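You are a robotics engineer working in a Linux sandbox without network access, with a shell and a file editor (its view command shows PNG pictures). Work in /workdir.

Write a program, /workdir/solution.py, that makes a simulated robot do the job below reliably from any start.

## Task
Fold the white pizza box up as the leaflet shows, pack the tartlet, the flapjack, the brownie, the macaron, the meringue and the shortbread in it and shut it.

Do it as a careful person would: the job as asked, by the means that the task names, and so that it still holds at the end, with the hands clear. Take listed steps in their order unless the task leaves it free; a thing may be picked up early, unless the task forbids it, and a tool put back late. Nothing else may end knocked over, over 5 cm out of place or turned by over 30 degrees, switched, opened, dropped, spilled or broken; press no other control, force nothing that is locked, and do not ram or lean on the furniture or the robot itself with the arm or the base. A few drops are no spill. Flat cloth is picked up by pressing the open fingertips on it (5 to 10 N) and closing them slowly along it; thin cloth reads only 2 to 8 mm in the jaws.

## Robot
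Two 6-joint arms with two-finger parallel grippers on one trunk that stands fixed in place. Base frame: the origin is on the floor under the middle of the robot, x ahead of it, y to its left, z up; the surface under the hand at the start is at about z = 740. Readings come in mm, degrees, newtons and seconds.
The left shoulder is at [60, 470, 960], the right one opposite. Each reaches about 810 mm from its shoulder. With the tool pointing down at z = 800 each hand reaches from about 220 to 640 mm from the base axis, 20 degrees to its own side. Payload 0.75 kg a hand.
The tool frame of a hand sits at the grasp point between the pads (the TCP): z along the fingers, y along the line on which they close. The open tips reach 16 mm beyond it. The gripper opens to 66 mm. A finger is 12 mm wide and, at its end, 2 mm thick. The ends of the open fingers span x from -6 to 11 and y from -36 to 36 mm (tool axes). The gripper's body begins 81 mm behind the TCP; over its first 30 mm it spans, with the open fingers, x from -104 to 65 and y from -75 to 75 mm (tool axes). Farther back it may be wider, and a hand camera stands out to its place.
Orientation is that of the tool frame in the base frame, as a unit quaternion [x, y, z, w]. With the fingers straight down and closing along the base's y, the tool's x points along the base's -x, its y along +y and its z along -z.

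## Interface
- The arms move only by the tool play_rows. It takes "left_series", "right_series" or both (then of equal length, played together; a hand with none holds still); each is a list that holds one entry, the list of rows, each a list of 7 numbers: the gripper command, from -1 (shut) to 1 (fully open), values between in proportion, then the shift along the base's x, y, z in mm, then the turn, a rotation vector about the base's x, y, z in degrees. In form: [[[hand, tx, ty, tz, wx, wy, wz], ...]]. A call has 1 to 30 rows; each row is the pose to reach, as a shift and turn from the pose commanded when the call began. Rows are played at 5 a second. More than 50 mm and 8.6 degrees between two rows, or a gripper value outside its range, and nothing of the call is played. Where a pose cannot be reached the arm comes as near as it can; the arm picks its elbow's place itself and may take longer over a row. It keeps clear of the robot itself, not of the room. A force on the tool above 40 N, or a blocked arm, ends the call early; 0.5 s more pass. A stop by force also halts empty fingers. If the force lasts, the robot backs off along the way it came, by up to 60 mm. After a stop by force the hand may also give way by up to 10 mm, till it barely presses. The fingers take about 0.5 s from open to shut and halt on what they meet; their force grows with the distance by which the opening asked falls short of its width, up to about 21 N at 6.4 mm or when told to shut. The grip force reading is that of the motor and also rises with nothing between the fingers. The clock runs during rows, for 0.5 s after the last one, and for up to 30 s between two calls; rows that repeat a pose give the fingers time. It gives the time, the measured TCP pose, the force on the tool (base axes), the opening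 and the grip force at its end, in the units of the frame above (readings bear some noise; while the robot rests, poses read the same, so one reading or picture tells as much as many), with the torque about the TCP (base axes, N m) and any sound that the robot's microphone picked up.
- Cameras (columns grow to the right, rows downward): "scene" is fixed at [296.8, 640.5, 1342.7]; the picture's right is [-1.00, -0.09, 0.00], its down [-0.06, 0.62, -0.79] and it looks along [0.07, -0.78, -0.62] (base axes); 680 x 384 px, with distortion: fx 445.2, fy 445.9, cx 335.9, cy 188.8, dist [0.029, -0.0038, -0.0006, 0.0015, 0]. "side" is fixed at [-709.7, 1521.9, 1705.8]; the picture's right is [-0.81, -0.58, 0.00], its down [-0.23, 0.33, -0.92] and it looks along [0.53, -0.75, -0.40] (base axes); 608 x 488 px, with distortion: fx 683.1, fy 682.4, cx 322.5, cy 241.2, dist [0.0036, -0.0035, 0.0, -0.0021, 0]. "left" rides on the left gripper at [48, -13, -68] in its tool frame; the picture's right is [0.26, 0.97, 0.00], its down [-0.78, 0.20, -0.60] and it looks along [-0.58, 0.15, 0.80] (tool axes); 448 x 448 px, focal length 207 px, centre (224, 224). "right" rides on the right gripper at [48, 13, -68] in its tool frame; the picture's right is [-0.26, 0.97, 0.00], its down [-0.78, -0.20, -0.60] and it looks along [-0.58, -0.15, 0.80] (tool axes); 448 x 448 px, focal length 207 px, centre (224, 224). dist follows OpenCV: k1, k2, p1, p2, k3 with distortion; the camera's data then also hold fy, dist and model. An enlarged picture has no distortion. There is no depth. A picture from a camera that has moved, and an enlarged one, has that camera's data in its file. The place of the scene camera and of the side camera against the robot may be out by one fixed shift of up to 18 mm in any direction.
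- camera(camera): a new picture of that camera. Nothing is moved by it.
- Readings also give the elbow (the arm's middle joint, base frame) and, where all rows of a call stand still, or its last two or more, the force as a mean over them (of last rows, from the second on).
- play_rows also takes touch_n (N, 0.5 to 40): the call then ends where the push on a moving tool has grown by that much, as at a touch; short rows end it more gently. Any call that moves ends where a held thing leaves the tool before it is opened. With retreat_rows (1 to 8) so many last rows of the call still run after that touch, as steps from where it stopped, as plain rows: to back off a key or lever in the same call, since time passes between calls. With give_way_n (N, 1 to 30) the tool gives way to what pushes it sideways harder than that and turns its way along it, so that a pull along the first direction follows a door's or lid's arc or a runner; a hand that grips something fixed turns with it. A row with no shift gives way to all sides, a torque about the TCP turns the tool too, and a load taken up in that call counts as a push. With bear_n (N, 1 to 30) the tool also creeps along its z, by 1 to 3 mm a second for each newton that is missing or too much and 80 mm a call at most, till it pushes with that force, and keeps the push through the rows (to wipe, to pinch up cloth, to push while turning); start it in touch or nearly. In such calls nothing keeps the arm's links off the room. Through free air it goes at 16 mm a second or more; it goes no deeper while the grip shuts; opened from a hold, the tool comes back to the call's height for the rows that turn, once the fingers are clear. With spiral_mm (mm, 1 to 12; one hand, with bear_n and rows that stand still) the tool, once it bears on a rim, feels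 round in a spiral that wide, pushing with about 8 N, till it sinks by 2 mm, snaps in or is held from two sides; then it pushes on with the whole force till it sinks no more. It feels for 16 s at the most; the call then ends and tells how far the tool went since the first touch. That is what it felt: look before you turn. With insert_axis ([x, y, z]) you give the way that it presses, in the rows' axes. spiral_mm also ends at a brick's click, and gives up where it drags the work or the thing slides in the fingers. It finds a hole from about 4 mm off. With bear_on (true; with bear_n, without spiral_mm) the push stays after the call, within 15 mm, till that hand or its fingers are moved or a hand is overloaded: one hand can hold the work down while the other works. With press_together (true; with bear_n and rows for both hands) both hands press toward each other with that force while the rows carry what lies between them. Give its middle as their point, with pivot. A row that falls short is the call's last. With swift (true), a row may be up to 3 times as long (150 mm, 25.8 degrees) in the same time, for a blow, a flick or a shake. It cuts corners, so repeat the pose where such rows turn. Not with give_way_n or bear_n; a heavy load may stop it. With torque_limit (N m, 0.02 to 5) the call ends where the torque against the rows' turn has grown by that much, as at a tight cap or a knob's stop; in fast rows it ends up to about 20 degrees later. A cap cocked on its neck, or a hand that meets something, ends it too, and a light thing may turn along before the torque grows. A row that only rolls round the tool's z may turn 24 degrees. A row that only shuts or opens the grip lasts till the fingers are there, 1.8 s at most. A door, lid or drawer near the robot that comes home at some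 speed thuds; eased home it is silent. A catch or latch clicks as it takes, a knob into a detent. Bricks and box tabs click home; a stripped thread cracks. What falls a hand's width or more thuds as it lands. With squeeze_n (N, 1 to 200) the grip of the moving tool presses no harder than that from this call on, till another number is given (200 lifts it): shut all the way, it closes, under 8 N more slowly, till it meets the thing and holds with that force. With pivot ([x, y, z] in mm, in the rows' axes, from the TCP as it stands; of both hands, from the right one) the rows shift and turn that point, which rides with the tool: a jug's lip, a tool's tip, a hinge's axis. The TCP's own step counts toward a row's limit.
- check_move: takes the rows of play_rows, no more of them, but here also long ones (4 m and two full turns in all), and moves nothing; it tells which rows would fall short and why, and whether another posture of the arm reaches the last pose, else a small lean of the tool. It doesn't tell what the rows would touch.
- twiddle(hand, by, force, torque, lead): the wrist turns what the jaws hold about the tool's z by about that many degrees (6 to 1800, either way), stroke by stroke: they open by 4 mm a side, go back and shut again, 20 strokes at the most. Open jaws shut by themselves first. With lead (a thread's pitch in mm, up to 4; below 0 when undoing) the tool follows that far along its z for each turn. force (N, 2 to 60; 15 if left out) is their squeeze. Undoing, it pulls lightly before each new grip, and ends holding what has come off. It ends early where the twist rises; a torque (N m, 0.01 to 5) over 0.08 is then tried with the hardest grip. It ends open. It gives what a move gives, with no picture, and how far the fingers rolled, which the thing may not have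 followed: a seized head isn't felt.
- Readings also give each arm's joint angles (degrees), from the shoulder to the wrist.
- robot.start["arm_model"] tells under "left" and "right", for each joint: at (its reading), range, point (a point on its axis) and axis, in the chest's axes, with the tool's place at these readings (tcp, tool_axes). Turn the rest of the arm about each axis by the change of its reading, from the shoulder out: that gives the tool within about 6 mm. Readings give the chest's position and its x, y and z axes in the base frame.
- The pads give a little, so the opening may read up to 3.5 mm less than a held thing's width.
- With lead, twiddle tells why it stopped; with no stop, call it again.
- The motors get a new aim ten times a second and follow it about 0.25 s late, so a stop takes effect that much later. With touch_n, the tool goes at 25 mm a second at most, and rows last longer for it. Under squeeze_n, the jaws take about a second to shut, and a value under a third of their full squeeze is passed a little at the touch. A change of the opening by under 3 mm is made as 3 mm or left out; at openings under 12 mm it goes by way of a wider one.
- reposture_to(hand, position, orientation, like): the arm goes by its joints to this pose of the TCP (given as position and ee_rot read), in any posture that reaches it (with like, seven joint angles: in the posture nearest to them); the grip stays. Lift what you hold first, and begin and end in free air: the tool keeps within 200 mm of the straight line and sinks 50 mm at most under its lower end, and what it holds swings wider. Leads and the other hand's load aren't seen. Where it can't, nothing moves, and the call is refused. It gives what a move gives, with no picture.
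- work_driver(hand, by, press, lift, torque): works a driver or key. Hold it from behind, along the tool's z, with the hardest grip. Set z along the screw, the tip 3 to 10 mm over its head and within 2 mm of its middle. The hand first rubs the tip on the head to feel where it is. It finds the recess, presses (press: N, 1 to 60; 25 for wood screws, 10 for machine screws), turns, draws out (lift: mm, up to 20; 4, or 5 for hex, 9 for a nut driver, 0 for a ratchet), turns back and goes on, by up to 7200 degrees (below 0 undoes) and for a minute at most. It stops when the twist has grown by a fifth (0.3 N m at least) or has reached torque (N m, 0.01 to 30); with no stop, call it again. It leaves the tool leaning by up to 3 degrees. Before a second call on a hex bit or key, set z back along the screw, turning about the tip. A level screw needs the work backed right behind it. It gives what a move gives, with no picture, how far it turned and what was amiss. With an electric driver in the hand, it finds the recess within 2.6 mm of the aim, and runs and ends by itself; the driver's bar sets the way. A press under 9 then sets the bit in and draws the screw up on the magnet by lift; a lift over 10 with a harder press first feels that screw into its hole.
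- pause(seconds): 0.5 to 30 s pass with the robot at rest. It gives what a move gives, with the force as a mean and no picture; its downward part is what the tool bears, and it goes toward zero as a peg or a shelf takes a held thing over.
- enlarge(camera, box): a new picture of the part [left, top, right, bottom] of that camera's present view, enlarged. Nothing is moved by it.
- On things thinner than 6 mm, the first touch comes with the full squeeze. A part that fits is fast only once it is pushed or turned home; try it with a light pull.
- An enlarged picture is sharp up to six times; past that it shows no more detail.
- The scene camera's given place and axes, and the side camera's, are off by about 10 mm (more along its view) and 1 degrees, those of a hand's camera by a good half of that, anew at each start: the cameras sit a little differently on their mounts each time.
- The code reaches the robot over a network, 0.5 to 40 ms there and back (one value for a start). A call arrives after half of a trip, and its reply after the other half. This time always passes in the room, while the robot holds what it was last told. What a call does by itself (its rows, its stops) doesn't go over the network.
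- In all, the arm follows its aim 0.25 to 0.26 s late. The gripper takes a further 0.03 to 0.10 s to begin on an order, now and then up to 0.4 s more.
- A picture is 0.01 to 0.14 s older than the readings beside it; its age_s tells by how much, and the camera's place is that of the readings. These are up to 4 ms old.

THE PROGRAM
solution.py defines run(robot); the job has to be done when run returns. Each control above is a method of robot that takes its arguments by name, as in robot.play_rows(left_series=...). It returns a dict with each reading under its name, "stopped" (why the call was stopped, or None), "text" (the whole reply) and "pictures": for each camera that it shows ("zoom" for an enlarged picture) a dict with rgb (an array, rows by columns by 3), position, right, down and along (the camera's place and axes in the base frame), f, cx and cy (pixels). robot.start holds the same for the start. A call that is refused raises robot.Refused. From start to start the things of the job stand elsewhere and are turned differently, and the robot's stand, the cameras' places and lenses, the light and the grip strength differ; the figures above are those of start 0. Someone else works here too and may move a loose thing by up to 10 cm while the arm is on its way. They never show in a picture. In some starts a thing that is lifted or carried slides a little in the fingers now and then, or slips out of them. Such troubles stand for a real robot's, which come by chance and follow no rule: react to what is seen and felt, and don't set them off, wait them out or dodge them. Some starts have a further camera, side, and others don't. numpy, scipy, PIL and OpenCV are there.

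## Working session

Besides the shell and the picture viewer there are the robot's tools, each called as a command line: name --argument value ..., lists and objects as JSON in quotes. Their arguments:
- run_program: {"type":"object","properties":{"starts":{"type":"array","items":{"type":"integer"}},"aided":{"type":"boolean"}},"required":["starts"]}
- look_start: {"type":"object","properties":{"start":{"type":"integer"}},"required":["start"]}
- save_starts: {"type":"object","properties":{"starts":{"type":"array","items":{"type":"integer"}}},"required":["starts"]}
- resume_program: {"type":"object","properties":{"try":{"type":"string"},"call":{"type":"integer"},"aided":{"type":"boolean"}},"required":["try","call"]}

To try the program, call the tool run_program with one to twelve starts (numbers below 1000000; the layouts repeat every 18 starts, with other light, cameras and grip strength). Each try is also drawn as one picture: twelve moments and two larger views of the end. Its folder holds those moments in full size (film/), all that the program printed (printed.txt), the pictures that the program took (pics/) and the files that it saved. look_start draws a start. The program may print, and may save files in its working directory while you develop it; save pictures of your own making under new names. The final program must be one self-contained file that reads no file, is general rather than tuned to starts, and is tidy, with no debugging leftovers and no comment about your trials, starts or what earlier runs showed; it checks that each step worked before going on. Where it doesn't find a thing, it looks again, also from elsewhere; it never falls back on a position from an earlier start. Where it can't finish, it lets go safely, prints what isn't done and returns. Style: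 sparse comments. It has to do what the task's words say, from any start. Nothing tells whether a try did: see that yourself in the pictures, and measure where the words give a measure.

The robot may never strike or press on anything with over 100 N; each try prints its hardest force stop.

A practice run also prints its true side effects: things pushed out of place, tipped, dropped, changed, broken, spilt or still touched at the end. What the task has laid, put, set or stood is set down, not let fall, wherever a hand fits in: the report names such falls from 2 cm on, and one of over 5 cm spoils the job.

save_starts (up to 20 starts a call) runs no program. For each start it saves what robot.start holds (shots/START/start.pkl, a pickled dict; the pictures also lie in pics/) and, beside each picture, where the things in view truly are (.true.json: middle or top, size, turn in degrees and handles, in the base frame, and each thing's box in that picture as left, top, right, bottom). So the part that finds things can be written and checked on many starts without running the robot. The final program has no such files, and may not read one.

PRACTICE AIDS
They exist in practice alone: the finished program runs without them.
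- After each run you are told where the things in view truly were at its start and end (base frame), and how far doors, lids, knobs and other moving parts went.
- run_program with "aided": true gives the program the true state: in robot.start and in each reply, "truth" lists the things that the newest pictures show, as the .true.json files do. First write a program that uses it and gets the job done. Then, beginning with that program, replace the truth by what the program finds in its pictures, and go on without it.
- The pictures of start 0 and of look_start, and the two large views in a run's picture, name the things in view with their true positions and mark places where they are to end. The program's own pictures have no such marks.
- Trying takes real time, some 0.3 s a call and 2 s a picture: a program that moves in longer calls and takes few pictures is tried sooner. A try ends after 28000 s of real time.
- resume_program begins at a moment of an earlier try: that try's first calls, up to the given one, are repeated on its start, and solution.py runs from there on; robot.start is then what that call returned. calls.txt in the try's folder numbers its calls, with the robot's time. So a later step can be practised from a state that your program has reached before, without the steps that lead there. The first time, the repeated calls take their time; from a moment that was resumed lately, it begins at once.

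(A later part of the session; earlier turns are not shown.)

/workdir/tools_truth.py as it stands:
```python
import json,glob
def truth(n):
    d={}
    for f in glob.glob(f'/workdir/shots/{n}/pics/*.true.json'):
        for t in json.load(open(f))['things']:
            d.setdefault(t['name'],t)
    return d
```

```bash
cd /workdir; cat p/d_see.py p/k_pack.py
```

```text
# ---------------------------------------------------------------- pictures

FINGER = np.array([(5.1, 0, 0), (-5.1, 0, 0), (5.1, 2.2, 0), (-5.1, 2.2, 0), (15.5, 6, -54), (17, 20, -54),
                   (26, 8, -66), (26, 45, -66), (-29, 8, -70), (-29, 22, -70), (-22, 8, -88), (15, 8, -88),
                   (-22, 45, -88), (15, 45, -88)])
BEAM, BEAM_HEIGHTS = 172, (800, 835)    # the front of the beam that carries the arms
BINS = 16


def camera_pose(picture):
    axes = np.array([picture['right'], picture['down'], picture['along']]).T
    return frame(Rotation.from_matrix(axes).as_matrix(), picture['position'])


def sample(image, uv):
    flat = np.float32(uv).reshape(-1, uv.shape[-2], 2)
    return cv2.remap(image, flat, None, cv2.INTER_LINEAR, borderMode=cv2.BORDER_REPLICATE).reshape(uv.shape[:-1])


class View:
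    """A hand camera's picture with the arm's joints at that moment."""

    def __init__(self, arm, picture):
        self.arm, self.joints, self.width = arm, arm.joints, arm.width
        self.balls = [ball for other in arm.link.arms if other is not arm for ball in other.balls]
        self.rgb, self.f = picture['rgb'], picture['f']
        self.centre = np.array([picture['cx'], picture['cy']]) - .5
        self.log = cv2.GaussianBlur(np.log(np.float32(self.rgb) @ np.float32([.1, .35, .55]) + 10), (0, 0), .8)
        self.hide_robot()
        self.cast = np.median(chroma(self.rgb[:len(self.rgb) // 2:4, ::4]).reshape(-1, 2), 0)

    @property
    def pose(self):
        return self.arm.pose_at(self.joints) @ self.arm.mount

    def hide_robot(self, margin=5):
        camera, (rows, columns) = self.pose, self.log.shape
        rays = self.rays(np.indices((columns, rows)).T.reshape(-1, 2), camera)
        slope = (rays[:, 0] / np.maximum(-rays[:, 2], 1e-3)).reshape(rows, columns)
        beam = camera[0, 3] + np.minimum(*(slope * max(camera[2, 3] - z, 0) for z in BEAM_HEIGHTS)) < BEAM + 12 + margin
        mask = np.ones((rows, columns), np.uint8)
        mask[3:-3, 3:-3] = beam[3:-3, 3:-3]
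        rays = np.float32(rays / np.linalg.norm(rays, axis=1)[:, None]).reshape(rows, columns, 3)
        for *centre, radius in self.balls:
            way = centre - camera[:3, 3]
            mask |= rays @ np.float32(way) > np.sqrt(max(way @ way - radius ** 2, 1))
        fingers = np.zeros_like(mask)
        for side in (1, -1):
            for part in (FINGER[:6], FINGER[[0, 1, 2, 3, 4, 5, 8, 9]], FINGER[4:]):
                uv = self.project((part + (0, self.width / 2, 0)) * (1, side, 1), self.arm.mount)
                cv2.fillConvexPoly(fingers, cv2.convexHull(np.int32(np.clip(uv, -3000, 3000))), 1)
        self.hidden = np.float32(mask | cv2.dilate(fingers, np.ones((2 * margin + 1,) * 2, np.uint8)))

    def project(self, points, camera):
        local = (points - camera[:3, 3]) @ camera[:3, :3]
        return self.f * local[..., :2] / np.maximum(local[..., 2:], 1e-3) + self.centre

    def rays(self, uv, camera):
        return np.c_[(uv - self.centre) / self.f, np.ones(len(uv))] @ camera[:3, :3].T

    def normals(self, points, ways, camera):
        uv = self.project(points, camera)
        along = self.project(points + ways, camera) - uv
        length = np.linalg.norm(along, axis=1) + 1e-9
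        return uv, np.c_[along[:, 1], -along[:, 0]] / length[:, None], length

    def from_above(self, corner, size, scale, height, camera=None):
        """The picture laid on a level plane (rows along x), and where it is seen."""
        grid = np.stack(np.meshgrid(*[c + (np.arange(n) + .5) * scale for c, n in zip(corner, size)],
                                    [height], indexing='ij'), -1)[:, :, 0]
        uv = np.float32(np.clip(self.project(grid, self.pose if camera is None else camera), -9, 999))
        return cv2.remap(self.rgb, uv, None, cv2.INTER_LINEAR), sample(self.hidden, uv) < .1

    def find_edges(self, uv, normals, reach, image=None, either=False):
        """How far along each normal the nearest strong step from light to dark (or either way) lies, and its strength."""
        k = np.arange(-reach - 1, reach + 1.1, .5)
        path = uv[:, None] + k[:, None] * normals[:, None]
        profile = sample(self.log if image is None else image, path)
        fall, k = profile[:, :-2] - profile[:, 2:], k[1:-1]
        fall = np.where(np.reshape(either, (-1, 1)), abs(fall), fall)
        if image is None:
            fall *= sample(self.hidden, path[:, 1:-1]) < .5
        best = (np.minimum(fall, .25) * np.exp(-.5 * (k / reach) ** 2) + .05 * fall).argmax(1)
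        n = np.arange(len(uv))
        for _ in range(4):
            i = np.clip(best, 1, len(k) - 2)
            a, b, c = fall[n, i - 1], fall[n, i], fall[n, i + 1]
            best = i + (c > b) - (a > b)
        return k[i] + .25 * np.clip((a - c) / np.minimum(a - 2 * b + c, -1e-6), -1, 1), b

    def edge_maps(self, spread):
        gx, gy = (cv2.Sobel(self.log, cv2.CV_32F, *d) / 8 for d in ((1, 0), (0, 1)))
        kernel, maps = cv2.getStructuringElement(cv2.MORPH_ELLIPSE, (2 * spread + 1,) * 2), []
        for a in np.arange(BINS) * 360 / BINS:
            fall = np.float32(-gx * cos(a) - gy * sin(a) - abs(gy * cos(a) - gx * sin(a)))
            fall = np.clip(fall * 5.5 - .1, 0, 1) * (1 - self.hidden)
            maps.append((cv2.GaussianBlur(cv2.dilate(fall, kernel), (0, 0), .5 * spread) - .3) * (1 - self.hidden))
        return np.r_[maps, np.maximum(maps, np.roll(maps, BINS // 2, 0))]


def edge_support(maps, uv, normals, either):
    cell = np.clip(uv + .5, 0, np.array(maps.shape[:0:-1]) - 1).astype(int)
    way = np.round(heading(normals.T) * BINS / 360).astype(int) % BINS
    return maps[way + BINS * either, cell[..., 1], cell[..., 0]]


def stacked(angles, pose):
    return np.array(list(panel_frames(angles, on_table(pose)).values()))


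def edge_points(frames, index):
    own = frames[EDGE_PANEL[index]]
    return np.einsum('nij,nj->ni', own[:, :3, :3], EDGE_POINT[index]) + own[:, :3, 3]


def visible_edges(view, camera, frames, panels):
    """The edge points that should show: index, pixel, normal away from the white face, whether the far side
    may also be the lighter one, and how surely they show (most against the table, least against other card)."""
    index = np.flatnonzero(np.isin(EDGE_PANEL, [NAMES.index(name) for name in panels]))
    points = edge_points(frames, index)
    ways = np.einsum('nij,nj->ni', frames[EDGE_PANEL[index], :3, :3], EDGE_WAY[index])
    uv, normals, length = view.normals(points, ways, camera)
    depth = (points - camera[:3, 3]) @ camera[:3, 2]
    keep = (depth > 20) & (length > .25) & (sample(view.hidden, np.clip(uv, -9, 999)[None])[0] < .1)
    over_table = (points[:, 2] < TABLE + 60) & (points[:, 0] > BEAM + 70)
    index, uv, normals, depth, length, over_table = (a[keep] for a in (index, uv, normals, depth, length, over_table))
    rays = view.rays(np.concatenate([uv + k * normals for k in (-.5, .5, -1.5, 1.5)]), camera)
    hits, faces, up = (a.reshape(4, -1) for a in cast(frames, camera[:3, 3], rays))
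    hits = np.minimum(hits, 1e4)
    own, n = np.int8(faces[1] & (~faces[0] | (hits[1] < hits[0]))), np.arange(len(index))
    jump = abs(hits[0] - hits[1]) > 8
    keep = faces[own, n] & (jump | ~faces[1 - own, n] & ~EDGE_CREASE[index])
    keep &= (abs(hits[:2] - depth).min(0) < 2 + .015 * depth) & (hits[:2].min(0) > .95 * depth - 3)
    on_card, outline = faces[3 - own, n], hits[3 - own, n] == 1e4
    keep &= ~EDGE_CREASE[index] | on_card | outline
    either = on_card | outline & ~(over_table & (up[own, n] > .8))
    trust = np.where(outline, 1, np.where(on_card, .3, .55)) * np.minimum(length, 1)
    return index[keep], uv[keep], (normals * (1 - 2 * own)[:, None])[keep], either[keep], trust[keep]


def robust_step(residuals, x, spread, scale, origin=0):
    """Some reweighted Gauss-Newton steps with a prior; gives x, the residuals and the information matrix."""
    prior = np.diag(1 / spread ** 2)
    e = residuals(x)
    J = np.stack([(residuals(x + h) - e) / .01 for h in np.eye(len(x)) * .01], 1)
    for k in range(3):
        s = max(scale / (2 + k), .7)
        w = 1 / (1 + (e / s) ** 2) ** 2 / s ** 2 / 3
        information = J.T @ (J * w[:, None]) + prior
        d = np.linalg.solve(information, J.T @ (w * e) + prior @ (x - origin))
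        x, e = x - d, e - J @ d
    return x, e, information


class Sighting:
    """The box's edges fitted to one view. doubts: the creases to be measured, with how far each may be off."""

    def __init__(self, view, pose, angles, doubts, pose_doubt, camera_doubt=(1, .3), reaches=(6, 4, 3, 2), search=True):
        self.view, self.pose, self.angles = view, np.array(pose, float), dict(angles)
        self.camera = view.pose
        if search:
            loose, maps = [name for name, d in doubts.items() if d > 4], view.edge_maps(2)
            if pose_doubt[0] > 12:
                self.search_pose(view.edge_maps(4), loose, pose_doubt)
            self.search_pose(maps, loose, np.minimum(pose_doubt, (8, 3)))
            for _ in range(2):
                for name in NAMES:
                    if doubts.get(name, 0) > 2:
                        self.search_angle(maps, name, angles[name], doubts)
                self.refine(doubts, pose_doubt, camera_doubt, reaches)
                if self.agreement() > .92:
                    break
        else:
            self.refine(doubts, pose_doubt, camera_doubt, reaches)

    def search_pose(self, maps, loose, doubt):
        panels = [name for name in NAMES if not hangs_on(name, loose)]
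        frames = stacked(self.angles, self.pose)
        index, _, normals, either, trust = visible_edges(self.view, self.camera, frames, panels)
        if len(index) < 10:
            return
        thin = slice(None, None, len(index) // 200 + 1)
        points, normals, either, trust = edge_points(frames, index[thin]), normals[thin], either[thin], trust[thin]
        pivot = np.r_[points[:, :2].mean(0), 0]
        steps = np.arange(-2.5 * doubt[0], 2.5 * doubt[0] + .1, max(1.5, doubt[0] / 6))
        moves = np.stack(np.meshgrid(steps, steps, [0]), -1).reshape(-1, 3)
        best = -np.inf
        for turn in np.arange(-2.5 * doubt[1], 2.5 * doubt[1] + .1, max(1, doubt[1] / 3)):
            T = about(pivot, Z * turn)
            uv = self.view.project(apply(T, points) + moves[:, None], self.camera)
            score = edge_support(maps, uv, normals, either) @ trust
            score -= (moves ** 2).sum(1) / doubt[0] ** 2 + (turn / doubt[1]) ** 2
            if score.max() > best:
                best = score.max()
                found = np.r_[(apply(T, (*self.pose[:2], 0)) + moves[score.argmax()])[:2], self.pose[2] + turn]
        self.pose = found

    def search_angle(self, maps, name, guess, doubts):
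        later = [n for n, d in doubts.items() if d > 4 and n != name and hangs_on(n, [name])]
        panels = [n for n in NAMES if hangs_on(n, [name]) and not hangs_on(n, later)]
        doubt = doubts[name]
        span = np.clip(guess + np.array([-2.5, 2.5]) * doubt, -50 if 'ear' in name else -2, 150)
        tries = np.arange(span[0], span[1] + 1, 1.2 if name in ('back', 'lid') else 2.5)
        scores = []
        for angle in tries:
            frames = stacked({**self.angles, name: angle}, self.pose)
            _, *edges, trust = visible_edges(self.view, self.camera, frames, panels)
            scores.append(edge_support(maps, *edges) @ trust - ((angle - guess) / doubt) ** 2)
        self.angles[name] = tries[np.argmax(scores)]

    def refine(self, doubts, pose_doubt, camera_doubt, reaches):
        view, free = self.view, list(doubts)
        spread = np.r_[np.repeat(camera_doubt, 3), pose_doubt[0], pose_doubt[0], pose_doubt[1], [doubts[n] for n in free]]
        x = origin = np.r_[np.zeros(6), self.pose, [self.angles.get(n, 0) for n in free]]

        def state(x):
            return nudge(view.pose, x[:6]), stacked({**self.angles, **dict(zip(free, x[9:]))}, x[6:9])

        def residuals(x):
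            camera, frames = state(x)
            return (((view.project(edge_points(frames, index), camera) * normals).sum(1) - target) * weight)[good]

        self.fits, self.seen, self.doubt = np.zeros(len(NAMES)), np.zeros(len(NAMES)), dict(doubts)
        self.covariance = np.diag(spread ** 2)
        for reach in reaches:
            index, uv, normals, either, trust = visible_edges(view, *state(x), NAMES)
            if len(index) < 10:
                return
            along, strength = view.find_edges(uv, normals, reach, either=either)
            good, target, weight = strength > .045, (uv * normals).sum(1) + along, np.sqrt(trust)
            x, e, information = robust_step(residuals, x, spread, reach, origin)
        self.camera, self.pose, self.covariance = state(x)[0], x[6:9], np.linalg.inv(information)
        self.angles.update(zip(free, x[9:]))
        self.doubt = dict(zip(free, np.sqrt(np.diag(self.covariance)[9:])))
        good[good] = abs(e) < 1.3 * weight[good]
        self.seen, self.fits = (np.bincount(EDGE_PANEL[index], share, len(NAMES)) for share in (trust, trust * good))

    def agreement(self):
        return self.fits.sum() / (self.seen.sum() + 4)

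    def score(self):
        return 2 * self.fits.sum() - self.seen.sum()


def find_blank(view):
    """Likely poses of the flat blank anywhere on the table: white inside its outline and dark around it."""
    corner, scale = np.array([-200, -1100]), 5
    rgb, seen = view.from_above(corner, (230, 340), scale, TABLE)
    light = np.log(np.float32(rgb).min(2) + 10)
    if seen[70:140].sum() < 500:
        return []
    dark, white = np.percentile(light[70:140][seen[70:140]], (20, 90))
    light = np.float32(np.clip(4 * (light - dark) / (white - dark) - 2, -1, 1) * seen)
    grid = np.stack(np.meshgrid(*[np.arange(-70, 71) * scale] * 2, [0], indexing='ij'), -1)[:, :, 0]
    found = []
    for yaw in range(120, 241, 4):
        inside = np.uint8(panel_at((grid @ rot(Z * yaw))[..., :2] + (0, 95)) >= 0)
        template = np.float32(2.5 * inside - 1.5 * cv2.dilate(inside, np.ones((11, 11), np.uint8)))
        score = cv2.matchTemplate(light, template, cv2.TM_CCORR)
        for cell in np.argwhere(score == cv2.dilate(score, np.ones((15, 15), np.uint8))):
            found.append((score[tuple(cell)], *(corner + (cell + 70.5) * scale - 95 * ray(yaw + 90)), yaw))
    poses = []
    for pose in np.array(sorted(found, reverse=True))[:60, 1:]:
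        if all(np.linalg.norm(pose[:2] - other[:2]) > 70 for other in poses):
            poses.append(pose)
    return poses[:3]


# ---------------------------------------------------------------- packing

SPOTS = {'tartlet': (-46, 17), 'flapjack': (22, 51), 'brownie': (46, -58),
         'macaron': (-43, -55), 'meringue': (49, -4), 'shortbread': (0, -19)}
TILTS = np.arange(0, 41, 5)
SQUEEZE = 4.5


def hand_surface(opening):
    finger = [(x, y, -h) for h in (0, 9, 18, 27, 40, 54)
              for x in (-5.1 - .345 * h, 5.1 + .2 * h) for y in (.12 * h, 2.2 + .33 * h)]
    fingers = np.r_[finger, FINGER[6:10]] + (0, opening / 2, 0)
    body = [(x, 30, -h) for x, h in ((43, 72), (60, 78), (77, 84), (-50, 90), (-70, 97), (-88, 100), (-107, 104))]
    half = np.r_[fingers, body]
    return np.r_[half, half * (1, -1, 1)]


def pastry_outline(name):
    length, width = PASTRIES[name][:2]
    ways = ray(np.arange(0, 360, 15)).T
    radii = width / 2 if not length else 1 / (abs(ways) / (length / 2, width / 2)).max(1, keepdims=True)
    return np.c_[ways * radii, np.zeros(len(ways))]


def grasp_pose(grasp):
    """A grasp is the x and y of the pastry's middle, the z of its foot, and the hand's yaw, tilt and lean."""
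    *point, yaw, tilt, lean = grasp
    height = 3 + 5.1 * sin(tilt) + 25 * abs(sin(lean))
    R = rot(Z * yaw) @ rot(-Y * tilt) @ rot(X * lean) @ down()
    return frame(R, point + Z * height + rot(Z * yaw) @ X * 6 * sin(tilt))


class Clutter:
    """How far points are from the box's walls and from the other pastries."""
    CORNER, SIZE = np.array([150, -500]), (640, 1000)

    def __init__(self, bench, without):
        cells = np.float32(np.indices(self.SIZE).transpose(1, 2, 0) + self.CORNER + .5)
        x, y = ((cells - bench.pose[:2]) @ rot(Z * bench.pose[2])[:2, :2]).transpose(2, 0, 1)
        self.walls = np.max([np.min([98.5 - abs(x), y + 96, 100 - y], 0), abs(x) - 106, -110 - y], 0)
        self.food = np.full(self.SIZE, 99.)
        for name, place in bench.places().items():
            if name != without:
                self.food = np.minimum(self.food, beyond_outline(name, place[2], cells - place[:2]))

    def clearance(self, points, from_walls=0, top=26):
        i, j = np.moveaxis(np.clip(points[..., :2] - self.CORNER, 0, np.array(self.SIZE) - 1).astype(int), -1, 0)
        z = points[..., 2] - TABLE
        return np.minimum(np.maximum(self.walls[i, j] - from_walls, z - 53), np.maximum(self.food[i, j], z - top)).min(-1)


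class Packer:
    """Takes one pastry gently by its sides and sets it down in the box."""

    def __init__(self, bench, name):
        self.bench, self.name = bench, name
        self.length, self.width = PASTRIES[name][:2]
        self.opening, self.outline = min(66, self.width + 22), pastry_outline(name)

    def picks(self, arm, clutter):
        """For each tilt, the best score and grasp."""
        x, y, yaw = self.bench.pastries[self.name]
        foot = TABLE + 4 * (self.bench.room.from_tray(np.array([x, y, TABLE])) < 0)
        bearing, surface = heading((x, y) - arm.shoulder[:2]), hand_surface(self.opening)
        rolls = wrap(yaw - bearing + np.arange(0, 360, 15 if not self.length else 90 if self.length == self.width else 180))
        for tilt in TILTS:
            grasps = np.array([(x, y, foot, bearing + roll, tilt, lean) for roll in rolls[abs(rolls) < 115]
                               for lean in (0, -5, 5, -10, 10, -15, 15)])
            T = np.array([grasp_pose(grasp) for grasp in grasps])
            score = np.minimum(np.minimum(2 * clutter.clearance(carried(T, surface)), self.bench.room.margin(arm, T, True) + 6), 14)
            score -= .4 * abs(grasps[:, 5]) + .01 * abs(grasps[:, 3] - bearing)
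            yield score.max(), grasps[score.argmax()]

    def puts(self, arm, clutter, tilts=TILTS):
        """For each tilt, the best score and grasp for setting the pastry down."""
        spots = np.stack(np.meshgrid(np.arange(-72, 73, 3), np.arange(-72, 69, 3), [CARD]), -1).reshape(-1, 3)
        cost = .2 * np.linalg.norm(spots[:, :2] - SPOTS[self.name], axis=1)
        spots, surface = apply(self.bench.box, spots), hand_surface(self.width + 6)
        bearing = heading(self.bench.pose[:2] - arm.shoulder[:2])
        square = bearing + (self.bench.pose[2] - bearing + 45) % 90 - 45
        for tilt in tilts:
            best = -np.inf, None
            for yaw in square + np.arange(-45, 46, 15):
                own = clutter.clearance(spots[:, None] + self.outline @ rot(Z * yaw).T, 5) + 1
                k = np.argsort(cost - 2 * np.minimum(own, 7))[:400]
                T = np.tile(grasp_pose((0, 0, 0, yaw, tilt, 0)), (len(k), 1, 1))
                T[:, :3, 3] += spots[k]
                free = 2 * np.minimum(own[k], clutter.clearance(carried(T, surface), -1, 18))
                score = np.minimum(np.minimum(free, self.bench.room.margin(arm, T, True) + 8), 14) - cost[k]
                score -= abs(yaw - square) * (.12 if self.length else .005)
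                if score.max() > best[0]:
                    best = score.max(), np.r_[spots[k[score.argmax()]], yaw, tilt, 0]
            yield best

    def plan(self):
        """The hand and the grasps; the pastry may be set down a little tilted."""
        clutter, plans = Clutter(self.bench, self.name), []
        for hand in (self.bench.left, self.bench.right):
            picks = list(self.picks(hand.arm, clutter))
            for score, put in self.puts(hand.arm, clutter):
                plans += [(other + score - .25 * abs(pick[4] - put[4]) - .04 * put[4], hand, pick, put)
                          for other, pick in picks if abs(pick[4] - put[4]) <= 20]
            best = max(plans, key=lambda plan: plan[0])
            if best[0] > 8:
                break
        if best[0] < -15:
            raise Failed(f'the {self.name} is out of reach')
        _, self.hand, self.pick, self.put = best

    def locate(self):
        """Finds the pastry anew: near where it was, else anywhere."""
        bench, near = self.bench, self.bench.places()[self.name]
        bench.right.park()
        for roll in (0, 60, -60):
            bench.left.view((*near[:2], TABLE), 290, roll, 12)
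            place = find_pastry(bench.left.arm.look(), self.name, near, 110)
            if place is not None:
                return bench.note(self.name, place)
        bench.find_pastries([self.name])

    def take(self):
        """Tells whether the pastry is in the fingers."""
        bench = self.bench
        self.plan()
        hand, arm = self.hand, self.hand.arm
        bench.other(hand).park()
        hand.visit(inv(bench.box) @ shift(z=95) @ grasp_pose(self.pick), 66)
        place = find_pastry(arm.look(), self.name, self.pick, 15)
        if place is None or np.linalg.norm(place[:2] - self.pick[:2]) > 20:
            return False
        self.pick[:2] = bench.pastries[self.name][:2] = place[:2]
        if self.length > self.width:
            self.pick[3] += (place[2] - self.pick[3] + 90) % 180 - 90
        T = grasp_pose(self.pick)
        arm.go(shift(z=25) @ T, self.opening, step=25)
        arm.settle(2, 1.5)
        arm.go(T, step=8)
        arm.settle(1, 1.5)
        arm.grip(0, 9, SQUEEZE)
        if -10 < arm.width - self.width < 7:
            return True
        arm.grip(66, 3)
        arm.rise(50, step=15)
        return False

    def carry(self, start, end):
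        """From grasp to grasp, no higher than needed; stays above the last."""
        clutter, surface = Clutter(self.bench, self.name), hand_surface(self.width)
        n = int(max(np.linalg.norm(end[:2] - start[:2]) / 18, abs(end - start)[3:].max() / 5)) + 2
        way, lifts, heights = np.linspace(start, end, n), np.arange(14, 90, 3), []
        for grasp in way:
            points = np.r_[apply(grasp_pose(grasp), surface), self.outline @ rot(Z * grasp[3]).T + grasp[:3] - 4 * Z]
            heights.append(lifts[np.argmax(clutter.clearance(points + lifts[:, None, None] * Z) > 7)])
        heights = [max(heights[max(k - 1, 0):k + 2]) for k in range(n)]
        poses = [shift(z=height) @ grasp_pose(grasp) for height, grasp in zip(heights, way)]
        self.hand.arm.go(poses[0], step=12)
        self.hand.arm.play(poses + poses[-1:])

    def set_down(self):
        bench, arm, start = self.bench, self.hand.arm, self.pick
        for _ in range(3):
            self.carry(start, self.put)
            start, before = self.put, bench.pose
            bench.glance(self.hand, enough=.6)
            if np.linalg.norm(bench.pose - before) < 4:
                break
            self.put = next(self.puts(arm, Clutter(bench, self.name), [self.put[4]]))[1]
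        T = grasp_pose(self.put)
        arm.go(shift(z=13) @ T, step=12)
        arm.settle(2, 1.5)
        arm.go(shift(z=-1) @ T, step=4, hold=1)
        if arm.width < self.width - 12:
            raise Blocked(f'the {self.name} has slipped out')
        arm.grip(arm.width + 8, 3)
        bench.note(self.name, self.put[[0, 1, 3]])
        arm.go(shift(z=12) @ arm.goal @ shift(z=-14), step=8)
        self.hand.clear()

    def recover(self):
        """After a stop: sets the pastry down where it came from if it is still held."""
        hand = self.hand
        if abs(hand.arm.width - self.width) < 12:
            try:
                hand.clear(75)
                hand.arm.go(shift(z=75) @ grasp_pose(self.pick), step=18, turn=5)
                hand.arm.go(grasp_pose(self.pick), step=8, hold=1)
            except Blocked:
                pass
        self.bench.note(self.name, np.r_[hand.arm.pose[:2, 3], 0], packed=False)
        hand.back_off(min(66, self.width + 12))

    def pack(self):
        for _ in range(8):
            if self.name in self.bench.packed:
                return
            try:
                if self.take():
                    self.set_down()
                    continue
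            except Blocked:
                self.recover()
            self.locate()
        raise Failed(f'the {self.name} could not be packed')


def pack_needs(bench, share=1):
    return [(bench.left, grasp_pose((x, y, CARD, 110, share * tilt, 0))) for x, y, tilt in ((-46, 17, 22), (22, 51, 24), (-43, -55, 16))]
```

```bash
cd /workdir; cat dry.py; cat dbg.py; cat mk.py; ls
```

```text
"""kinematic dry run: python3 dry.py 0 4 10"""
from off import *
import lib
from tools_truth import truth
ROOM={0:(656,270),2:(704,318),4:(588,210),5:(528,150),7:(594,216),8:(600,212),10:(492,110),13:(564,174),14:(554,165),16:(546,174)}
try: ROOM2=pickle.load(open('rooms.pkl','rb'))
except Exception: ROOM2={}
class Stat: t=0; worst={}; tag=''
def setq(arm,q):
    T=arm.chain.pose(q); l=arm.link.last
    l[arm.name+'_joint angles']=np.insert(q,2,0); l[arm.name+'_position']=T[:3,3]; l[arm.name+'_ee_rot']=Rotation.from_matrix(T[:3,:3]).as_quat()
def send(self,rows,options):
    if self.opening==0 and Stat.tag=='fold_front': Stat.held=2.8
    Stat.t+=.2*len(rows)+.5; setq(self,self.planned); self.command=rows[-1][0]
    self.link.last[self.name+'_width']=self.opening if self.opening>0 else Stat.held; self.link.last[self.name+'_ft_force']=[0,0,18]
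Arm.send=send; Arm.resync=lambda s:setattr(s,'synced',True); Stat.held=2.8
_play=Arm.play
def play(self,poses,*a,**k):
    r=_play(self,poses,*a,**k); self.trim[:]=0
    m=Stat.bench.room.margin(self,np.array(poses)).min(); e=gap(self.pose,poses[-1])
    key=(Stat.tag,self.name[0]); w=Stat.worst.get(key,(99,0,0)); Stat.worst[key]=(min(w[0],m),max(w[1],e[0]),max(w[2],abs(self.joints[5])))
    if Stat.pair:
        o=[a for a in self.link.arms if a is not self][0]; tree=cKDTree(cloud(o,o.pose,o.width))
        d=min(tree.query(cloud(self,T,self.opening),distance_upper_bound=99)[0].min() for T in list(poses[::2])+[poses[-1]]) if np.linalg.norm(o.pose[:3,3]-poses[-1][:3,3])<450 else 99
        Stat.near[Stat.tag]=min(Stat.near.get(Stat.tag,(99,)),(round(min(d,99)),self.name[0],np.round(apply(inv(Stat.bench.box),poses[-1][:3,3])).astype(int).tolist()))
    return {'text':'click click'}
Arm.play=play
from scipy.spatial import cKDTree, ConvexHull
def fill(P,n):
    P=np.array(P,float); H=ConvexHull(P,qhull_options='QJ'); r=np.random.default_rng(0); t=P[H.simplices]; A=np.linalg.norm(np.cross(t[:,1]-t[:,0],t[:,2]-t[:,0]),axis=1)
    return np.r_[P,np.einsum('nk,nki->ni',r.dirichlet([.6]*3,n),t[r.choice(len(t),n,p=A/A.sum())])]
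m2=lambda L:[(x,s*y,z) for x,y,z in L for s in (1,-1)]
FING=np.r_[fill(FINGER[:6],40),fill(FINGER[4:],100)]
BODY=np.r_[fill(m2([(26,30,-70),(77,30,-84),(77,20,-130),(26,30,-130)]),150),fill(m2([(0,78,-94),(0,78,-130),(-107,35,-106),(-107,20,-155),(-70,70,-110),(35,35,-230),(-35,35,-230),(35,40,-97)]),600)]
def cloud(arm,T,w):
    f=FING+(0,w/2,0); return apply(T,np.r_[f,f*(1,-1,1),BODY])
Stat.pair=False; Stat.near={}
Arm.look=lambda s:None
Bench.check_packed=lambda s:None
lib.find_pastry=lambda v,name,near,w:Stat.bench.pastries[name].copy()
_take=Packer.take
def take(self): Stat.held=self.width; Stat.tag='pack'; return _take(self)
Packer.take=take
_plan=Packer.plan
def plan(self):
    _plan(self); b=self.bench; c=Clutter(b,self.name); a=self.hand.arm
    cl=lambda g,w:c.clearance(apply(grasp_pose(g),hand_surface(w)))
    Stat.plans.append('%s%s %d/%d/%d c%d m%d >(%d,%d) %d/%d c%d m%d'%(self.name[:2],'' if a.name=='left' else 'R',a.roll(grasp_pose(self.pick)),*self.pick[4:],cl(self.pick,self.opening),b.room.margin(a,grasp_pose(self.pick)),
        *apply(inv(b.box),self.put[:3])[:2].round(),wrap(self.put[3]-b.pose[2]+90),self.put[4],c.clearance(apply(grasp_pose(self.put),hand_surface(self.width+6)),0,18),b.room.margin(a,grasp_pose(self.put))))
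Packer.plan=plan
Front.tip=property(lambda s:np.array([s.stance[0]+2*(s.stance[0]==-94),s.stance[1]]))
def call(self,control,**k):
    Stat.t+=k.get('seconds',1); return self.last
Link.__call__=call
def sight(self,hand,*a,**k):
    Stat.t+=1.5; self.doubts={k:1 for k in self.doubts}; self.seen_at=hand.arm.goal; self.pose_doubt=(6,2); return True
Bench.glance=sight
_move=Bench.move_box
def move(self,grip,target): print('   ',Stat.tag,'move',self.pose.round(),'->',target,grip[:3,3]); t=Stat.tag; Stat.tag='move'; _move(self,grip,target); Stat.tag=t
Bench.move_box=move
_ready=Bench.ready
def ready(self,hand,lookout,needs,*a,**k):
    _ready(self,hand,lookout,needs,*a,**k); m=self.margin(needs,self.box); b=self.room.box_margin(self.box,self.angles)
    if min(m,b+5)<=ENOUGH and (Stat.tag,round(m)) not in Stat.said:
        Stat.said.add((Stat.tag,round(m))); print('   ',Stat.tag,'TIGHT',[round(self.margin([n],self.box)) for n in needs],'box %.0f'%b)
Bench.ready=ready
for cls in (Flap,Ear):
    def wrapf(f):
        def g(self,*a): Stat.tag=self.name; return f(self,*a)
        return g
    cls.fold=wrapf(cls.fold)
def setup(n):
    S=pickle.load(open(f'shots/{n}/start.pkl','rb')); b=Bench(FakeRobot(S)); b.link.last=dict(S); b.pose=TP[n].copy(); b.room=Room(b.pose); Stat.bench=b
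    x=apply(b.box,EDGE_POINT)[:,0]; b.room.foot,b.room.edge=ROOM.get(n,(x.max()+25,x.min()-20)); b.room.span=60
    if n in ROOM2: b.room.__dict__.update(ROOM2[n])
    T=truth(n); b.pastries={k:np.r_[T[k]['centre'][:2],T[k]['yaw']] for k in PASTRIES if k in T}
    for k in PASTRIES:
        if k not in T: b.pastries[k]=np.r_[T['macaron']['centre'][:2]+np.array([-70,60]),0]; print('guess',k)
    pass; b.room.set_tray(b.pastries.values())
    Stat.t=0; Stat.near={}; Stat.plans=[]; Stat.held=2.8; Stat.worst={}; Stat.said=set(); return b
if __name__=='__main__':
    Stat.pair='pair' in sys.argv
    for n in map(int,[a for a in sys.argv[1:] if a.isdigit()]):
        b=setup(n); t=time.time(); print(n,b.pose,'foot',b.room.foot,'edge',b.room.edge); b.left.park()
        for name,step in STEPS[1:]:
            Stat.tag=step.__name__; step(b)
        print('    sim %.0f s, cpu %.0f s'%(Stat.t,time.time()-t),{k:np.round(v).astype(int).tolist() for k,v in Stat.worst.items() if v[0]<0 or v[1]>1 or v[2]>165})
        if Stat.pair: print('    near',{k:v for k,v in Stat.near.items() if v[0]<60})
        if 'plans' in sys.argv: print('    '+' | '.join(Stat.plans))


# ================================================================ development only
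import pickle, time, traceback
np.set_printoptions(suppress=True, linewidth=200, precision=1)
TN = {'right side': 'near wall', 'left side': 'far wall', 'right front ear': 'near front ear', 'left front ear': 'far front ear',
      'right back ear': 'near back ear', 'left back ear': 'far back ear', 'front wall': 'front', 'wall top': 'rim', 'inner wall': 'inner',
      'back wall': 'back', 'lid': 'lid', 'right lid wing': 'near wing', 'left lid wing': 'far wing', 'lid flap': 'flap'}
def short(n): return ''.join(w[0] for w in n.split()) + n.split()[-1][1] if ' ' in n else n
class D: n = 0; snaps = {}; looks = []; bench = None; step = 0; truth = {}; box = None; things = {}; calls = []; tb = None
def say(*a, loud=False):
    with open('log.txt', 'a') as f: print(f"#{D.n} {D.bench.link.last.get('time', 0):.0f}s", *a, file=f)
    if loud: print(f"#{D.n}", *a)
def safe(f):
    try: return f()
    except Exception as e: return 'DBG ' + repr(e)
def state():
    b = D.bench
    arms = {h.arm.name: {k: v for k, v in h.arm.__dict__.items() if k != 'link'} for h in (b.right, b.left)}
    for a in arms.values(): a['chain'] = a['chain'].__dict__
    rest = {k: v for k, v in b.__dict__.items() if k not in ('link', 'right', 'left', 'room')}
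    return pickle.dumps((D.step, D.n, arms, rest, b.room and b.room.__dict__, {k: v for k, v in b.link.last.items() if k not in ('pictures', 'truth', 'arm_model')}))
def restore(robot, blob):
    D.step, D.n, arms, rest, room, last = pickle.loads(blob)
    b = Bench.__new__(Bench); b.link = Link(robot); b.link.last = last; b.__dict__.update(rest)
    b.room = None
    if room: b.room = Room.__new__(Room); b.room.__dict__.update(room)
    for n, st in arms.items():
        h = Hand.__new__(Hand); h.bench = b; h.arm = Arm.__new__(Arm); h.arm.__dict__.update(st); h.arm.link = b.link; b.link.arms.append(h.arm)
        h.arm.chain = Chain.__new__(Chain); h.arm.chain.__dict__.update(st['chain']); setattr(b, n, h)
    return b
_call = Link.__call__
def call(self, control, **kw):
    D.n += 1; r = _call(self, control, **kw)
    for t in r.get('truth') or []:
        D.things[t['name']] = t
        if 'now' in t: D.truth[TN[t['name'][16:]]] = t['now']
    if 'right_position' in r: D.calls.append((D.n, control, {k: v for k, v in r.items() if k not in ('pictures', 'truth', 'text')}))
    if r.get('stopped'): say('STOP', r['stopped'][:90])
    if 'heard' in r['text']: say([l for l in r['text'].split('\n') if 'heard' in l])
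    if control == 'pause': D.snaps[D.n] = state()
    return r
Link.__call__ = call
_lose = Arm.lose
def lose(self, why):
    if not self.link.last['stopped']: say('LOST', self.name, why, self.goal[:3, 3], self.pose[:3, 3], self.joints, self.planned)
    _lose(self, why)
Arm.lose = lose
_look = Arm.look
def look(self):
    v = _look(self); D.looks.append((D.n, self.name, v.joints, v.width, dict(D.truth), {k: t for k, t in D.things.items() if 'now' not in t})); return v
Arm.look = look
_glance = Bench.glance
_S = Sighting.__init__
def S(self, *a, **k): _S(self, *a, **k); D.sightings.append(self)
D.sightings = []
def glance(self, hand, *a, **k):
    p0, d0 = self.pose, dict(self.doubts); D.sightings = []; Sighting.__init__ = S; ok = _glance(self, hand, *a, **k); Sighting.__init__ = _S
    def tell():
        s = max(D.sightings, key=lambda s: (s.angles is self.angles, s.score())); n = len(D.sightings)
        show = [n for n in self.doubts if d0[n] > 2 or abs(s.angles[n] - D.truth.get(n, s.angles[n])) > 3]
        return ' '.join(map(str, ['see' if ok else 'BLIND', hand.arm.name[0], *s.pose.round().astype(int), 'd%.0f' % np.linalg.norm(s.pose - p0), '%.2f/%d' % (s.agreement(), s.seen.sum()) + '*' * int(n > 1),
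            *['%s %.0f(%.0f)' % (short(n), s.angles[n], D.truth.get(n, np.nan)) + '?' * int(s.doubt[n] > 2.5) for n in show]]))
    say(safe(tell)); D.sightings = []; return ok
Bench.glance = glance
_move = Bench.move_box
def move_box(self, grip, target):
    say('MOVE', self.pose.round(), '->', target, 'grip', grip[:3, 3]); _move(self, grip, target)
Bench.move_box = move_box
def trace(cls, name, after=lambda self, r, *a: ''):
    f = getattr(cls, name)
    def g(self, *a, **k):
        r = f(self, *a, **k); say(' ', name, getattr(self, 'name', ''), safe(lambda: after(self, r, *a))); return r
    setattr(cls, name, g)
trace(Flap, 'feel', lambda s, r: 'level %.1f skew %.1f' % (s.level, s.skew))
trace(Flap, 'overbend', lambda s, r, top: 'top %.0f %.0f' % (top, r))
_letgo = Flap.let_go
def let_go(self): say('  bite', self.name, 'tilt %.0f w %.1f x %.1f extra %.0f' % (self.stance[1], self.hand.arm.width, self.tip(-1)[0], self.extra)); _letgo(self)
Flap.let_go = let_go
trace(Bench, 'calibrate', lambda s, r: (s.pose.round(), {k: round(float(v), 2) for k, v in s.room.__dict__.items() if 'tray' not in k and k != 'misread'}))
def tr(*names): return ' '.join('%s=%.0f' % (short(n), D.truth.get(n, np.nan)) for n in names)
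def peek(): D.bench.link('camera', camera='scene') if D.bench.link.robot.start.get('truth') is not None or D.truth else 0
def food(name):
    t = [t for k, t in D.things.items() if name in k]
    return np.r_[t[0]['centre'], t[0]['yaw']] if t else np.full(4, np.nan)
def at(hand): return (hand.pose[:3, 3], 'w%.1f' % hand.arm.width, hand.arm.force)
trace(Front, 'meet_edge', lambda s, r, f: '%d %.1f lev %.1f' % (f, r, s.level)); trace(Front, 'lift'); trace(Front, 'roll_over', lambda s, r: (s.tip, s.push)); trace(Front, 'latch', lambda s, r: r)
trace(Lid, 'lift_by_flap'); trace(Lid, 'push_upright'); trace(Lid, 'lower'); trace(Lid, 'tuck', lambda s, r: s.helper.pose[:3, 3]); trace(Lid, 'press_home')
trace(Packer, 'take', lambda s, r: '%s %s w%.1f pick %s true %s' % (r, s.hand.arm.name[0], s.hand.arm.width, s.pick, food(s.name)))
trace(Packer, 'set_down', lambda s, r: 'put %s' % s.put); trace(Packer, 'recover'); trace(Packer, 'locate', lambda s, r: s.bench.pastries[s.name])
trace(Bench, 'check_packed', lambda s, r: {k[:2]: (v.round().astype(int).tolist(), (food(k) - np.r_[s.pastries[k][:2], TABLE, 0]).round().tolist()) for k, v in s.packed.items()})
trace(Bench, 'find_pastries', lambda s, r, n: {k[:2]: (food(k)[:2] - v[:2]).round().tolist() for k, v in s.pastries.items()})
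def run(robot):
    if RESUME and robot.start['time'] > 0:
        key = lambda r: np.r_[r['right_position'], r['left_position']]
        blob = min(RESUME, key=lambda b: abs(key(pickle.loads(b)[-1]) - key(robot.start)).sum() + abs(pickle.loads(b)[-1]['time'] - robot.start['time']))
        D.bench = restore(robot, blob)
    else:
        D.bench = Bench(robot)
    try:
        if 'main' in globals(): main(D.bench)
        else:
            for D.step in range(D.step, min(LAST, len(STEPS))):
                say('==', STEPS[D.step][0], time.strftime('%H:%M', time.gmtime())); D.bench.pause(.5); attempt(D.bench, STEPS[D.step][1])
            D.step += 1; D.bench.pause(.5)
            if LAST > 7: D.bench.left.park(); D.bench.right.park()
            say('end', {short(k): v for k, v in D.truth.items() if abs(v) > 1}, loud=True)
    except Exception:
        say('EXC', traceback.format_exc()[-1500:]); print(D.n, STEPS[min(D.step, 7)][0], traceback.format_exc()[-220:])
    finally:
        pickle.dump((D.snaps, D.looks, D.calls), open('log.pkl', 'wb'))
"""python3 mk.py [last=N] [RUN_startS:CALL ...] [extra.py]  -> solution.py with the development wrapper"""
import sys,glob,pickle
src=''.join(open(f).read() for f in sorted(glob.glob('/workdir/p/[a-y]_*.py')))+open('/workdir/dbg.py').read()
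last=99; res=[]
for a in sys.argv[1:]:
    if a.startswith('last='): last=int(a[5:])
    elif a.endswith('.py'): src+=open(a).read()
    else:
        d,c=a.split(':'); sn=pickle.load(open(f'/workdir/runs/{d}/log.pkl','rb'))[0]
        if c[0]=='s': c=min(k for k in sn if pickle.loads(sn[k])[0]>=int(c[1:]))
        c=max(k for k in sn if k<=int(c)); res.append(sn[c]); print(d,'call',c,'step',pickle.loads(sn[c])[0])
src+=f'LAST={last}\nRESUME={res!r}\n'
compile(src,'solution.py','exec'); open('/workdir/solution.py','w').write(src)
Z.pkl
an1.py
an10.py
an2.py
an3.py
an4.py
an5.py
an6.py
an7.py
an8.py
an9.py
cal84.pkl
cf.py
cl.py
dbg.py
dbg_cal.py
dry.py
e1.py
ed.py
fit5.pkl
fr.py
lay.py
lg.py
lib.py
lp.py
mk.py
mk0.sh
mon.txt
mont.py
mp.py
off.py
ov.py
ov2.py
p
p_old1
p_old2
pics
rect.py
rl.py
runs
shots
sol_088.py
solution.py
src
start0
t1.py
t10.py
t11.py
t12.py
t13.py
t14.py
t15.py
t16.py
t17.py
t18.py
t19.py
t2.py
t20.py
t21.py
t22.py
t3.py
t4.py
t5.py
t6.py
t7.py
t8.py
t9.py
tools_truth.py
truepose.npy
v
x_map.py
x_wipe.py
```

```bash
cd /workdir; cat p/e_cal.py p/e_food.py; cat lg.py fr.py cf.py cl.py; ls runs 2>/dev/null | tail -15
```

```text
# ---------------------------------------------------------------- calibration

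ERROR_SPREAD = np.repeat([3, 3, 10, 1, 6, .8], 3)
# point of the blank, distance, lean, roll
VANTAGES = {
    'right': [((0, 70), 340, (0, 0), 0), ((0, 0), 270, (25, 0), 60), ((0, -60), 240, (5, 22), 110),
              ((0, 230), 250, (-15, 15), 40), ((0, 290), 230, (0, -25), -30), ((0, 220), 260, (30, -10), -110),
              ((0, -60), 250, (20, 25), -70), ((0, -120), 220, (0, -20), -10), ((0, 130), 290, (-20, 0), 10)],
    'left': [((0, -40), 340, (0, 0), 0), ((0, -100), 250, (25, 20), 60), ((0, -120), 230, (30, 0), 110),
             ((0, -130), 220, (10, -20), 20), ((0, -100), 250, (35, -15), -60), ((0, -130), 230, (25, 15), -110),
             ((0, -140), 190, (20, 25), -20), ((0, -60), 290, (10, -10), 10)],
}


def rough_sighting(view, guess, doubt):
    """The camera's place against the flat blank, for an arm that isn't calibrated yet; None if it isn't seen."""
    def fit(pose, doubt):
        reaches = [r for r in (25, 20, 12, 8, 5, 3, 2) if r < 2 * doubt]
        return Sighting(view, pose, {}, {}, (.01, .01), (doubt, doubt / 3), reaches, search=False)

    view.hide_robot(15)
    if guess is not None:
        sighting = fit(guess, doubt)
        if sighting.agreement() > .7:
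            return sighting
    good = [s for s in (fit(pose, 15) for pose in find_blank(view)) if s.agreement() > .65]
    return max(good, key=lambda s: s.fits.sum(), default=None)


def fit_errors(arms, sightings, pose):
    """Fits the arms' errors and the blank's pose to the sightings; gives that pose and each one's misfit in mm."""
    floor = np.diag(np.repeat([.3, .08], 3) ** 2)
    data = [(s.view, inv(on_table(s.pose)) @ s.camera,
             np.linalg.cholesky(np.linalg.inv(s.covariance[:6, :6] / 6 + floor)).T) for s in sightings]

    def residuals(x):
        for arm, errors in zip(arms, x[3:].reshape(-1, 18)):
            arm.calibrate(errors)
        misfit = [weight @ delta(on_table(x) @ camera, view.pose) for view, camera, weight in data]
        return np.r_[np.concatenate(misfit), x[3:] / np.tile(ERROR_SPREAD, len(arms))]

    x = np.concatenate([pose] + [arm.errors for arm in arms])
    for k in range(4):
        e = residuals(x)
        J = np.stack([(residuals(x + h) - e) / .01 for h in np.eye(len(x)) * .01], 1)
        w = np.ones(len(e))
        if k > 1:
            w[:6 * len(data)] = np.repeat(1 / (1 + (e[:6 * len(data)].reshape(-1, 6) ** 2).sum(1) / 30), 6)
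        x = x - np.linalg.solve(J.T @ (J * w[:, None]), J.T @ (w * e))
    misfit = np.linalg.norm(residuals(x)[:6 * len(data)].reshape(-1, 6), axis=1)
    for arm in arms:
        arm.goal = arm.pose
    return x[:3], misfit


# ---------------------------------------------------------------- the pastries

# length (0 if round), width, height, hue and strength of the colour
PASTRIES = {
    'tartlet': (0, 50, 18, 73, 1.1), 'flapjack': (60, 32, 18, 62, .62), 'brownie': (44, 44, 20, 36, .35),
    'macaron': (0, 42, 21, -15, .41), 'meringue': (0, 44, 21, 0, 0), 'shortbread': (66, 26, 16, 69, .37),
}


def chroma(rgb):
    return -np.diff(np.log(np.float32(rgb) + 10), axis=-1)


def beyond_outline(name, yaw, points):
    """How far the points lie outside a pastry that stands at the origin."""
    length, width = PASTRIES[name][:2]
    if not length:
        return np.linalg.norm(points, axis=-1) - width / 2
    return (abs(points @ rot(Z * yaw)[:2, :2]) - (length / 2, width / 2)).max(-1)


def match_pastry(view, name, middle, half, scale, yaws):
    """The best score in a square on the table, and the x, y and yaw that give it."""
    length, width, height, hue, strength = PASTRIES[name]
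    corner, size = np.asarray(middle) - half, (int(2 * half / scale),) * 2
    rgb, seen = view.from_above(corner, size, scale, TABLE + 3 + height * (.5 if strength else .25))
    colour = cv2.GaussianBlur(chroma(rgb) - view.cast, (0, 0), 1.5 / scale)
    vivid = np.linalg.norm(colour, axis=-1) + 1e-6
    unlike = {other: np.hypot(wrap(heading(colour.T).T - h) / 12, np.log(vivid / s) / .28)
              for other, (*_, h, s) in PASTRIES.items() if s}
    coloured = np.float32(np.clip(vivid * 8 - .9, 0, 1) * seen)
    grid = (np.indices((int(110 / scale) | 1,) * 2).transpose(1, 2, 0) - int(55 / scale)) * scale
    eye = view.pose[:3, 3] - (*middle, TABLE)
    parallax = .4 * height * eye[:2] / eye[2] * (half < 100)

    def mean(image, where):
        return cv2.filter2D(np.float32(image), -1, np.float32(where / where.sum()), borderType=cv2.BORDER_CONSTANT)

    best = (-np.inf,)
    for yaw in yaws if length else [0]:
        if strength:
            out = np.min([beyond_outline(name, yaw, grid + t * parallax) for t in (-1, 0, 1)], 0) - scale
            own = unlike[name] <= np.minimum(np.min(list(unlike.values()), 0), 3)
            inside, ring = np.clip(1 - out / 2, 0, 1), np.clip(out / 2, 0, 1) * (out < 8)
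            score = mean(coloured, inside) - mean(coloured, ring) + np.minimum(2 * mean(own * coloured, inside), .6) - .6
        else:
            out = beyond_outline(name, yaw, grid)
            light = cv2.GaussianBlur(np.log(np.float32(rgb).mean(2) + 10), (0, 0), 1 / scale)
            slopes, score = np.stack(np.gradient(light, scale), -1), -2 * mean(coloured, out < 3) - .4
            for a in range(0, 360, 20):
                step = np.clip(70 * (abs(slopes @ ray(a)) - .7 * abs(slopes @ ray(a + 90))), 0, 1) * seen
                score += mean(step, (abs(out + 1.5) < 2) & (abs(wrap(heading(grid.T).T - a)) <= 10)) / 13
        score[mean(seen, out < 3) < .95] = -1
        if score.max() > best[0]:
            best = score.max(), *(corner + (np.array(np.unravel_index(score.argmax(), size)) + .5) * scale), yaw
    return best


def find_pastry(view, name, near, within):
    """x, y and yaw of the pastry, or None."""
    score, *rough = match_pastry(view, name, near[:2], within + 45, 2.5, range(0, 180, 15))
    if score > .2:
        score, *place = match_pastry(view, name, rough[:2], 60, 1, rough[2] + np.arange(-12, 13, 2))
        if score > .63:
            return np.array(place)
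"""python3 lg.py RUN from-regex [to-regex] [-s]: the log in short; -s keeps sightings (truth only)"""
import sys,re
a=[x for x in sys.argv[1:] if x[0]!='-']; L=open(f'/workdir/runs/{a[0]}/log.txt').read().split('\n')
i=next((k for k,l in enumerate(L) if re.search(a[1],l)),len(L)) if len(a)>1 else 0
j=next((k for k,l in enumerate(L) if k>i and re.search(a[2],l)),len(L)) if len(a)>2 else len(L)
n=0
for l in L[i:j]:
    if not l.startswith('#'): continue
    w=l.split()
    if len(w)>2 and w[2] in('see','BLIND') and '-a' not in sys.argv:
        n+=1
        if n>1 or '-s' not in sys.argv: continue
    else: n=0
    print(re.sub(' +',' ',l)[:150])
import sys,re
for d in sys.argv[1:]:
    print('==',d); on=False
    for l in open(f'/workdir/runs/{d}/log.txt'):
        if '== ' in l: on='latch the front' in l
        elif on and l[0]=='#':
            w=l.split()
            if w[2] in('see','BLIND'): print(*w[:9],*re.findall(r'(?:front|rim|inner) \S+',l))
            else: print(re.sub(' +',' ',l.strip()).replace('array','')[:72])
"""python3 cf.py RUN a b: left fingertips (inner, outer) from the front crease"""
from rl import *
d=sys.argv[1]; a,b=int(sys.argv[2]),int(sys.argv[3]); snaps,looks,calls=pickle.load(open(f'/workdir/runs/{d}/log.pkl','rb')); o=[]; prev=None
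for n,c,r in calls:
    if not a<=n<=b: continue
    k=max([k for k in snaps if k<=n]); step,_,arms,rest,room,last=pickle.loads(snaps[k])
    k2=min([k for k in snaps if k>=n]); rest=pickle.loads(snaps[k2])[3]
    A=Arm.__new__(Arm); A.__dict__.update(arms['left']); A.link=types.SimpleNamespace(last=r); A.chain=Chain.__new__(Chain); A.chain.__dict__.update(arms['left']['chain'])
    T=inv(on_table(rest['pose']))@A.pose; F=A.force@rot(Z*rest['pose'][2])
    i,u=[apply(T,Y*f*A.width/2)[1:]+(106.6,0) for f in (-1,1)]
    if prev is None or abs(np.r_[i,u]-prev).max()>.5 or r['stopped']: o.append('%d i%.0f,%.0f o%.0f,%.0f w%.1f F%.0f,%.0f%s'%(n,*i,*u,A.width,*F[1:],' STOP'*bool(r['stopped'])))
    prev=np.r_[i,u]
print(d,' | '.join(o))
"""python3 cl.py RUN a b [l|r]: calls with tip pose in the box frame"""
from rl import *
d=sys.argv[1]; a,b=int(sys.argv[2]),int(sys.argv[3]); snaps,looks,calls=pickle.load(open(f'/workdir/runs/{d}/log.pkl','rb')); prev={}
for n,c,r in calls:
    if n>b: break
    if n<a-1: continue
    k=max([k for k in snaps if k<=n] or [min(snaps)]); step,_,arms,rest,room,last=pickle.loads(snaps[k]); out=[]
    for nm in ('left','right'):
        A=Arm.__new__(Arm); A.__dict__.update(arms[nm]); A.link=types.SimpleNamespace(last=r); A.chain=Chain.__new__(Chain); A.chain.__dict__.update(arms[nm]['chain'])
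        T=inv(on_table(rest['pose']))@A.pose; v=np.r_[T[:3,3],A.width]; F=A.force@rot(Z*rest['pose'][2])
        if (nm not in prev or abs(v-prev[nm]).max()>.4 or r['stopped']) and nm[0] in (sys.argv[4] if len(sys.argv)>4 else 'lr'):
            out.append('%s %.0f %.1f %.1f w%.1f F %.0f %.0f %.0f'%(nm[0],*v,*F))
        prev[nm]=v
    if n>=a and out: print(n,*out,'STOP' if r['stopped'] else '')
090_start10
090_start13
090_start16
090_start7
090_start8
091_start13
091_start72
091_start74
091_start75
091_start76
091_start79
091_start80
091_start82
091_start86
091_start88
```

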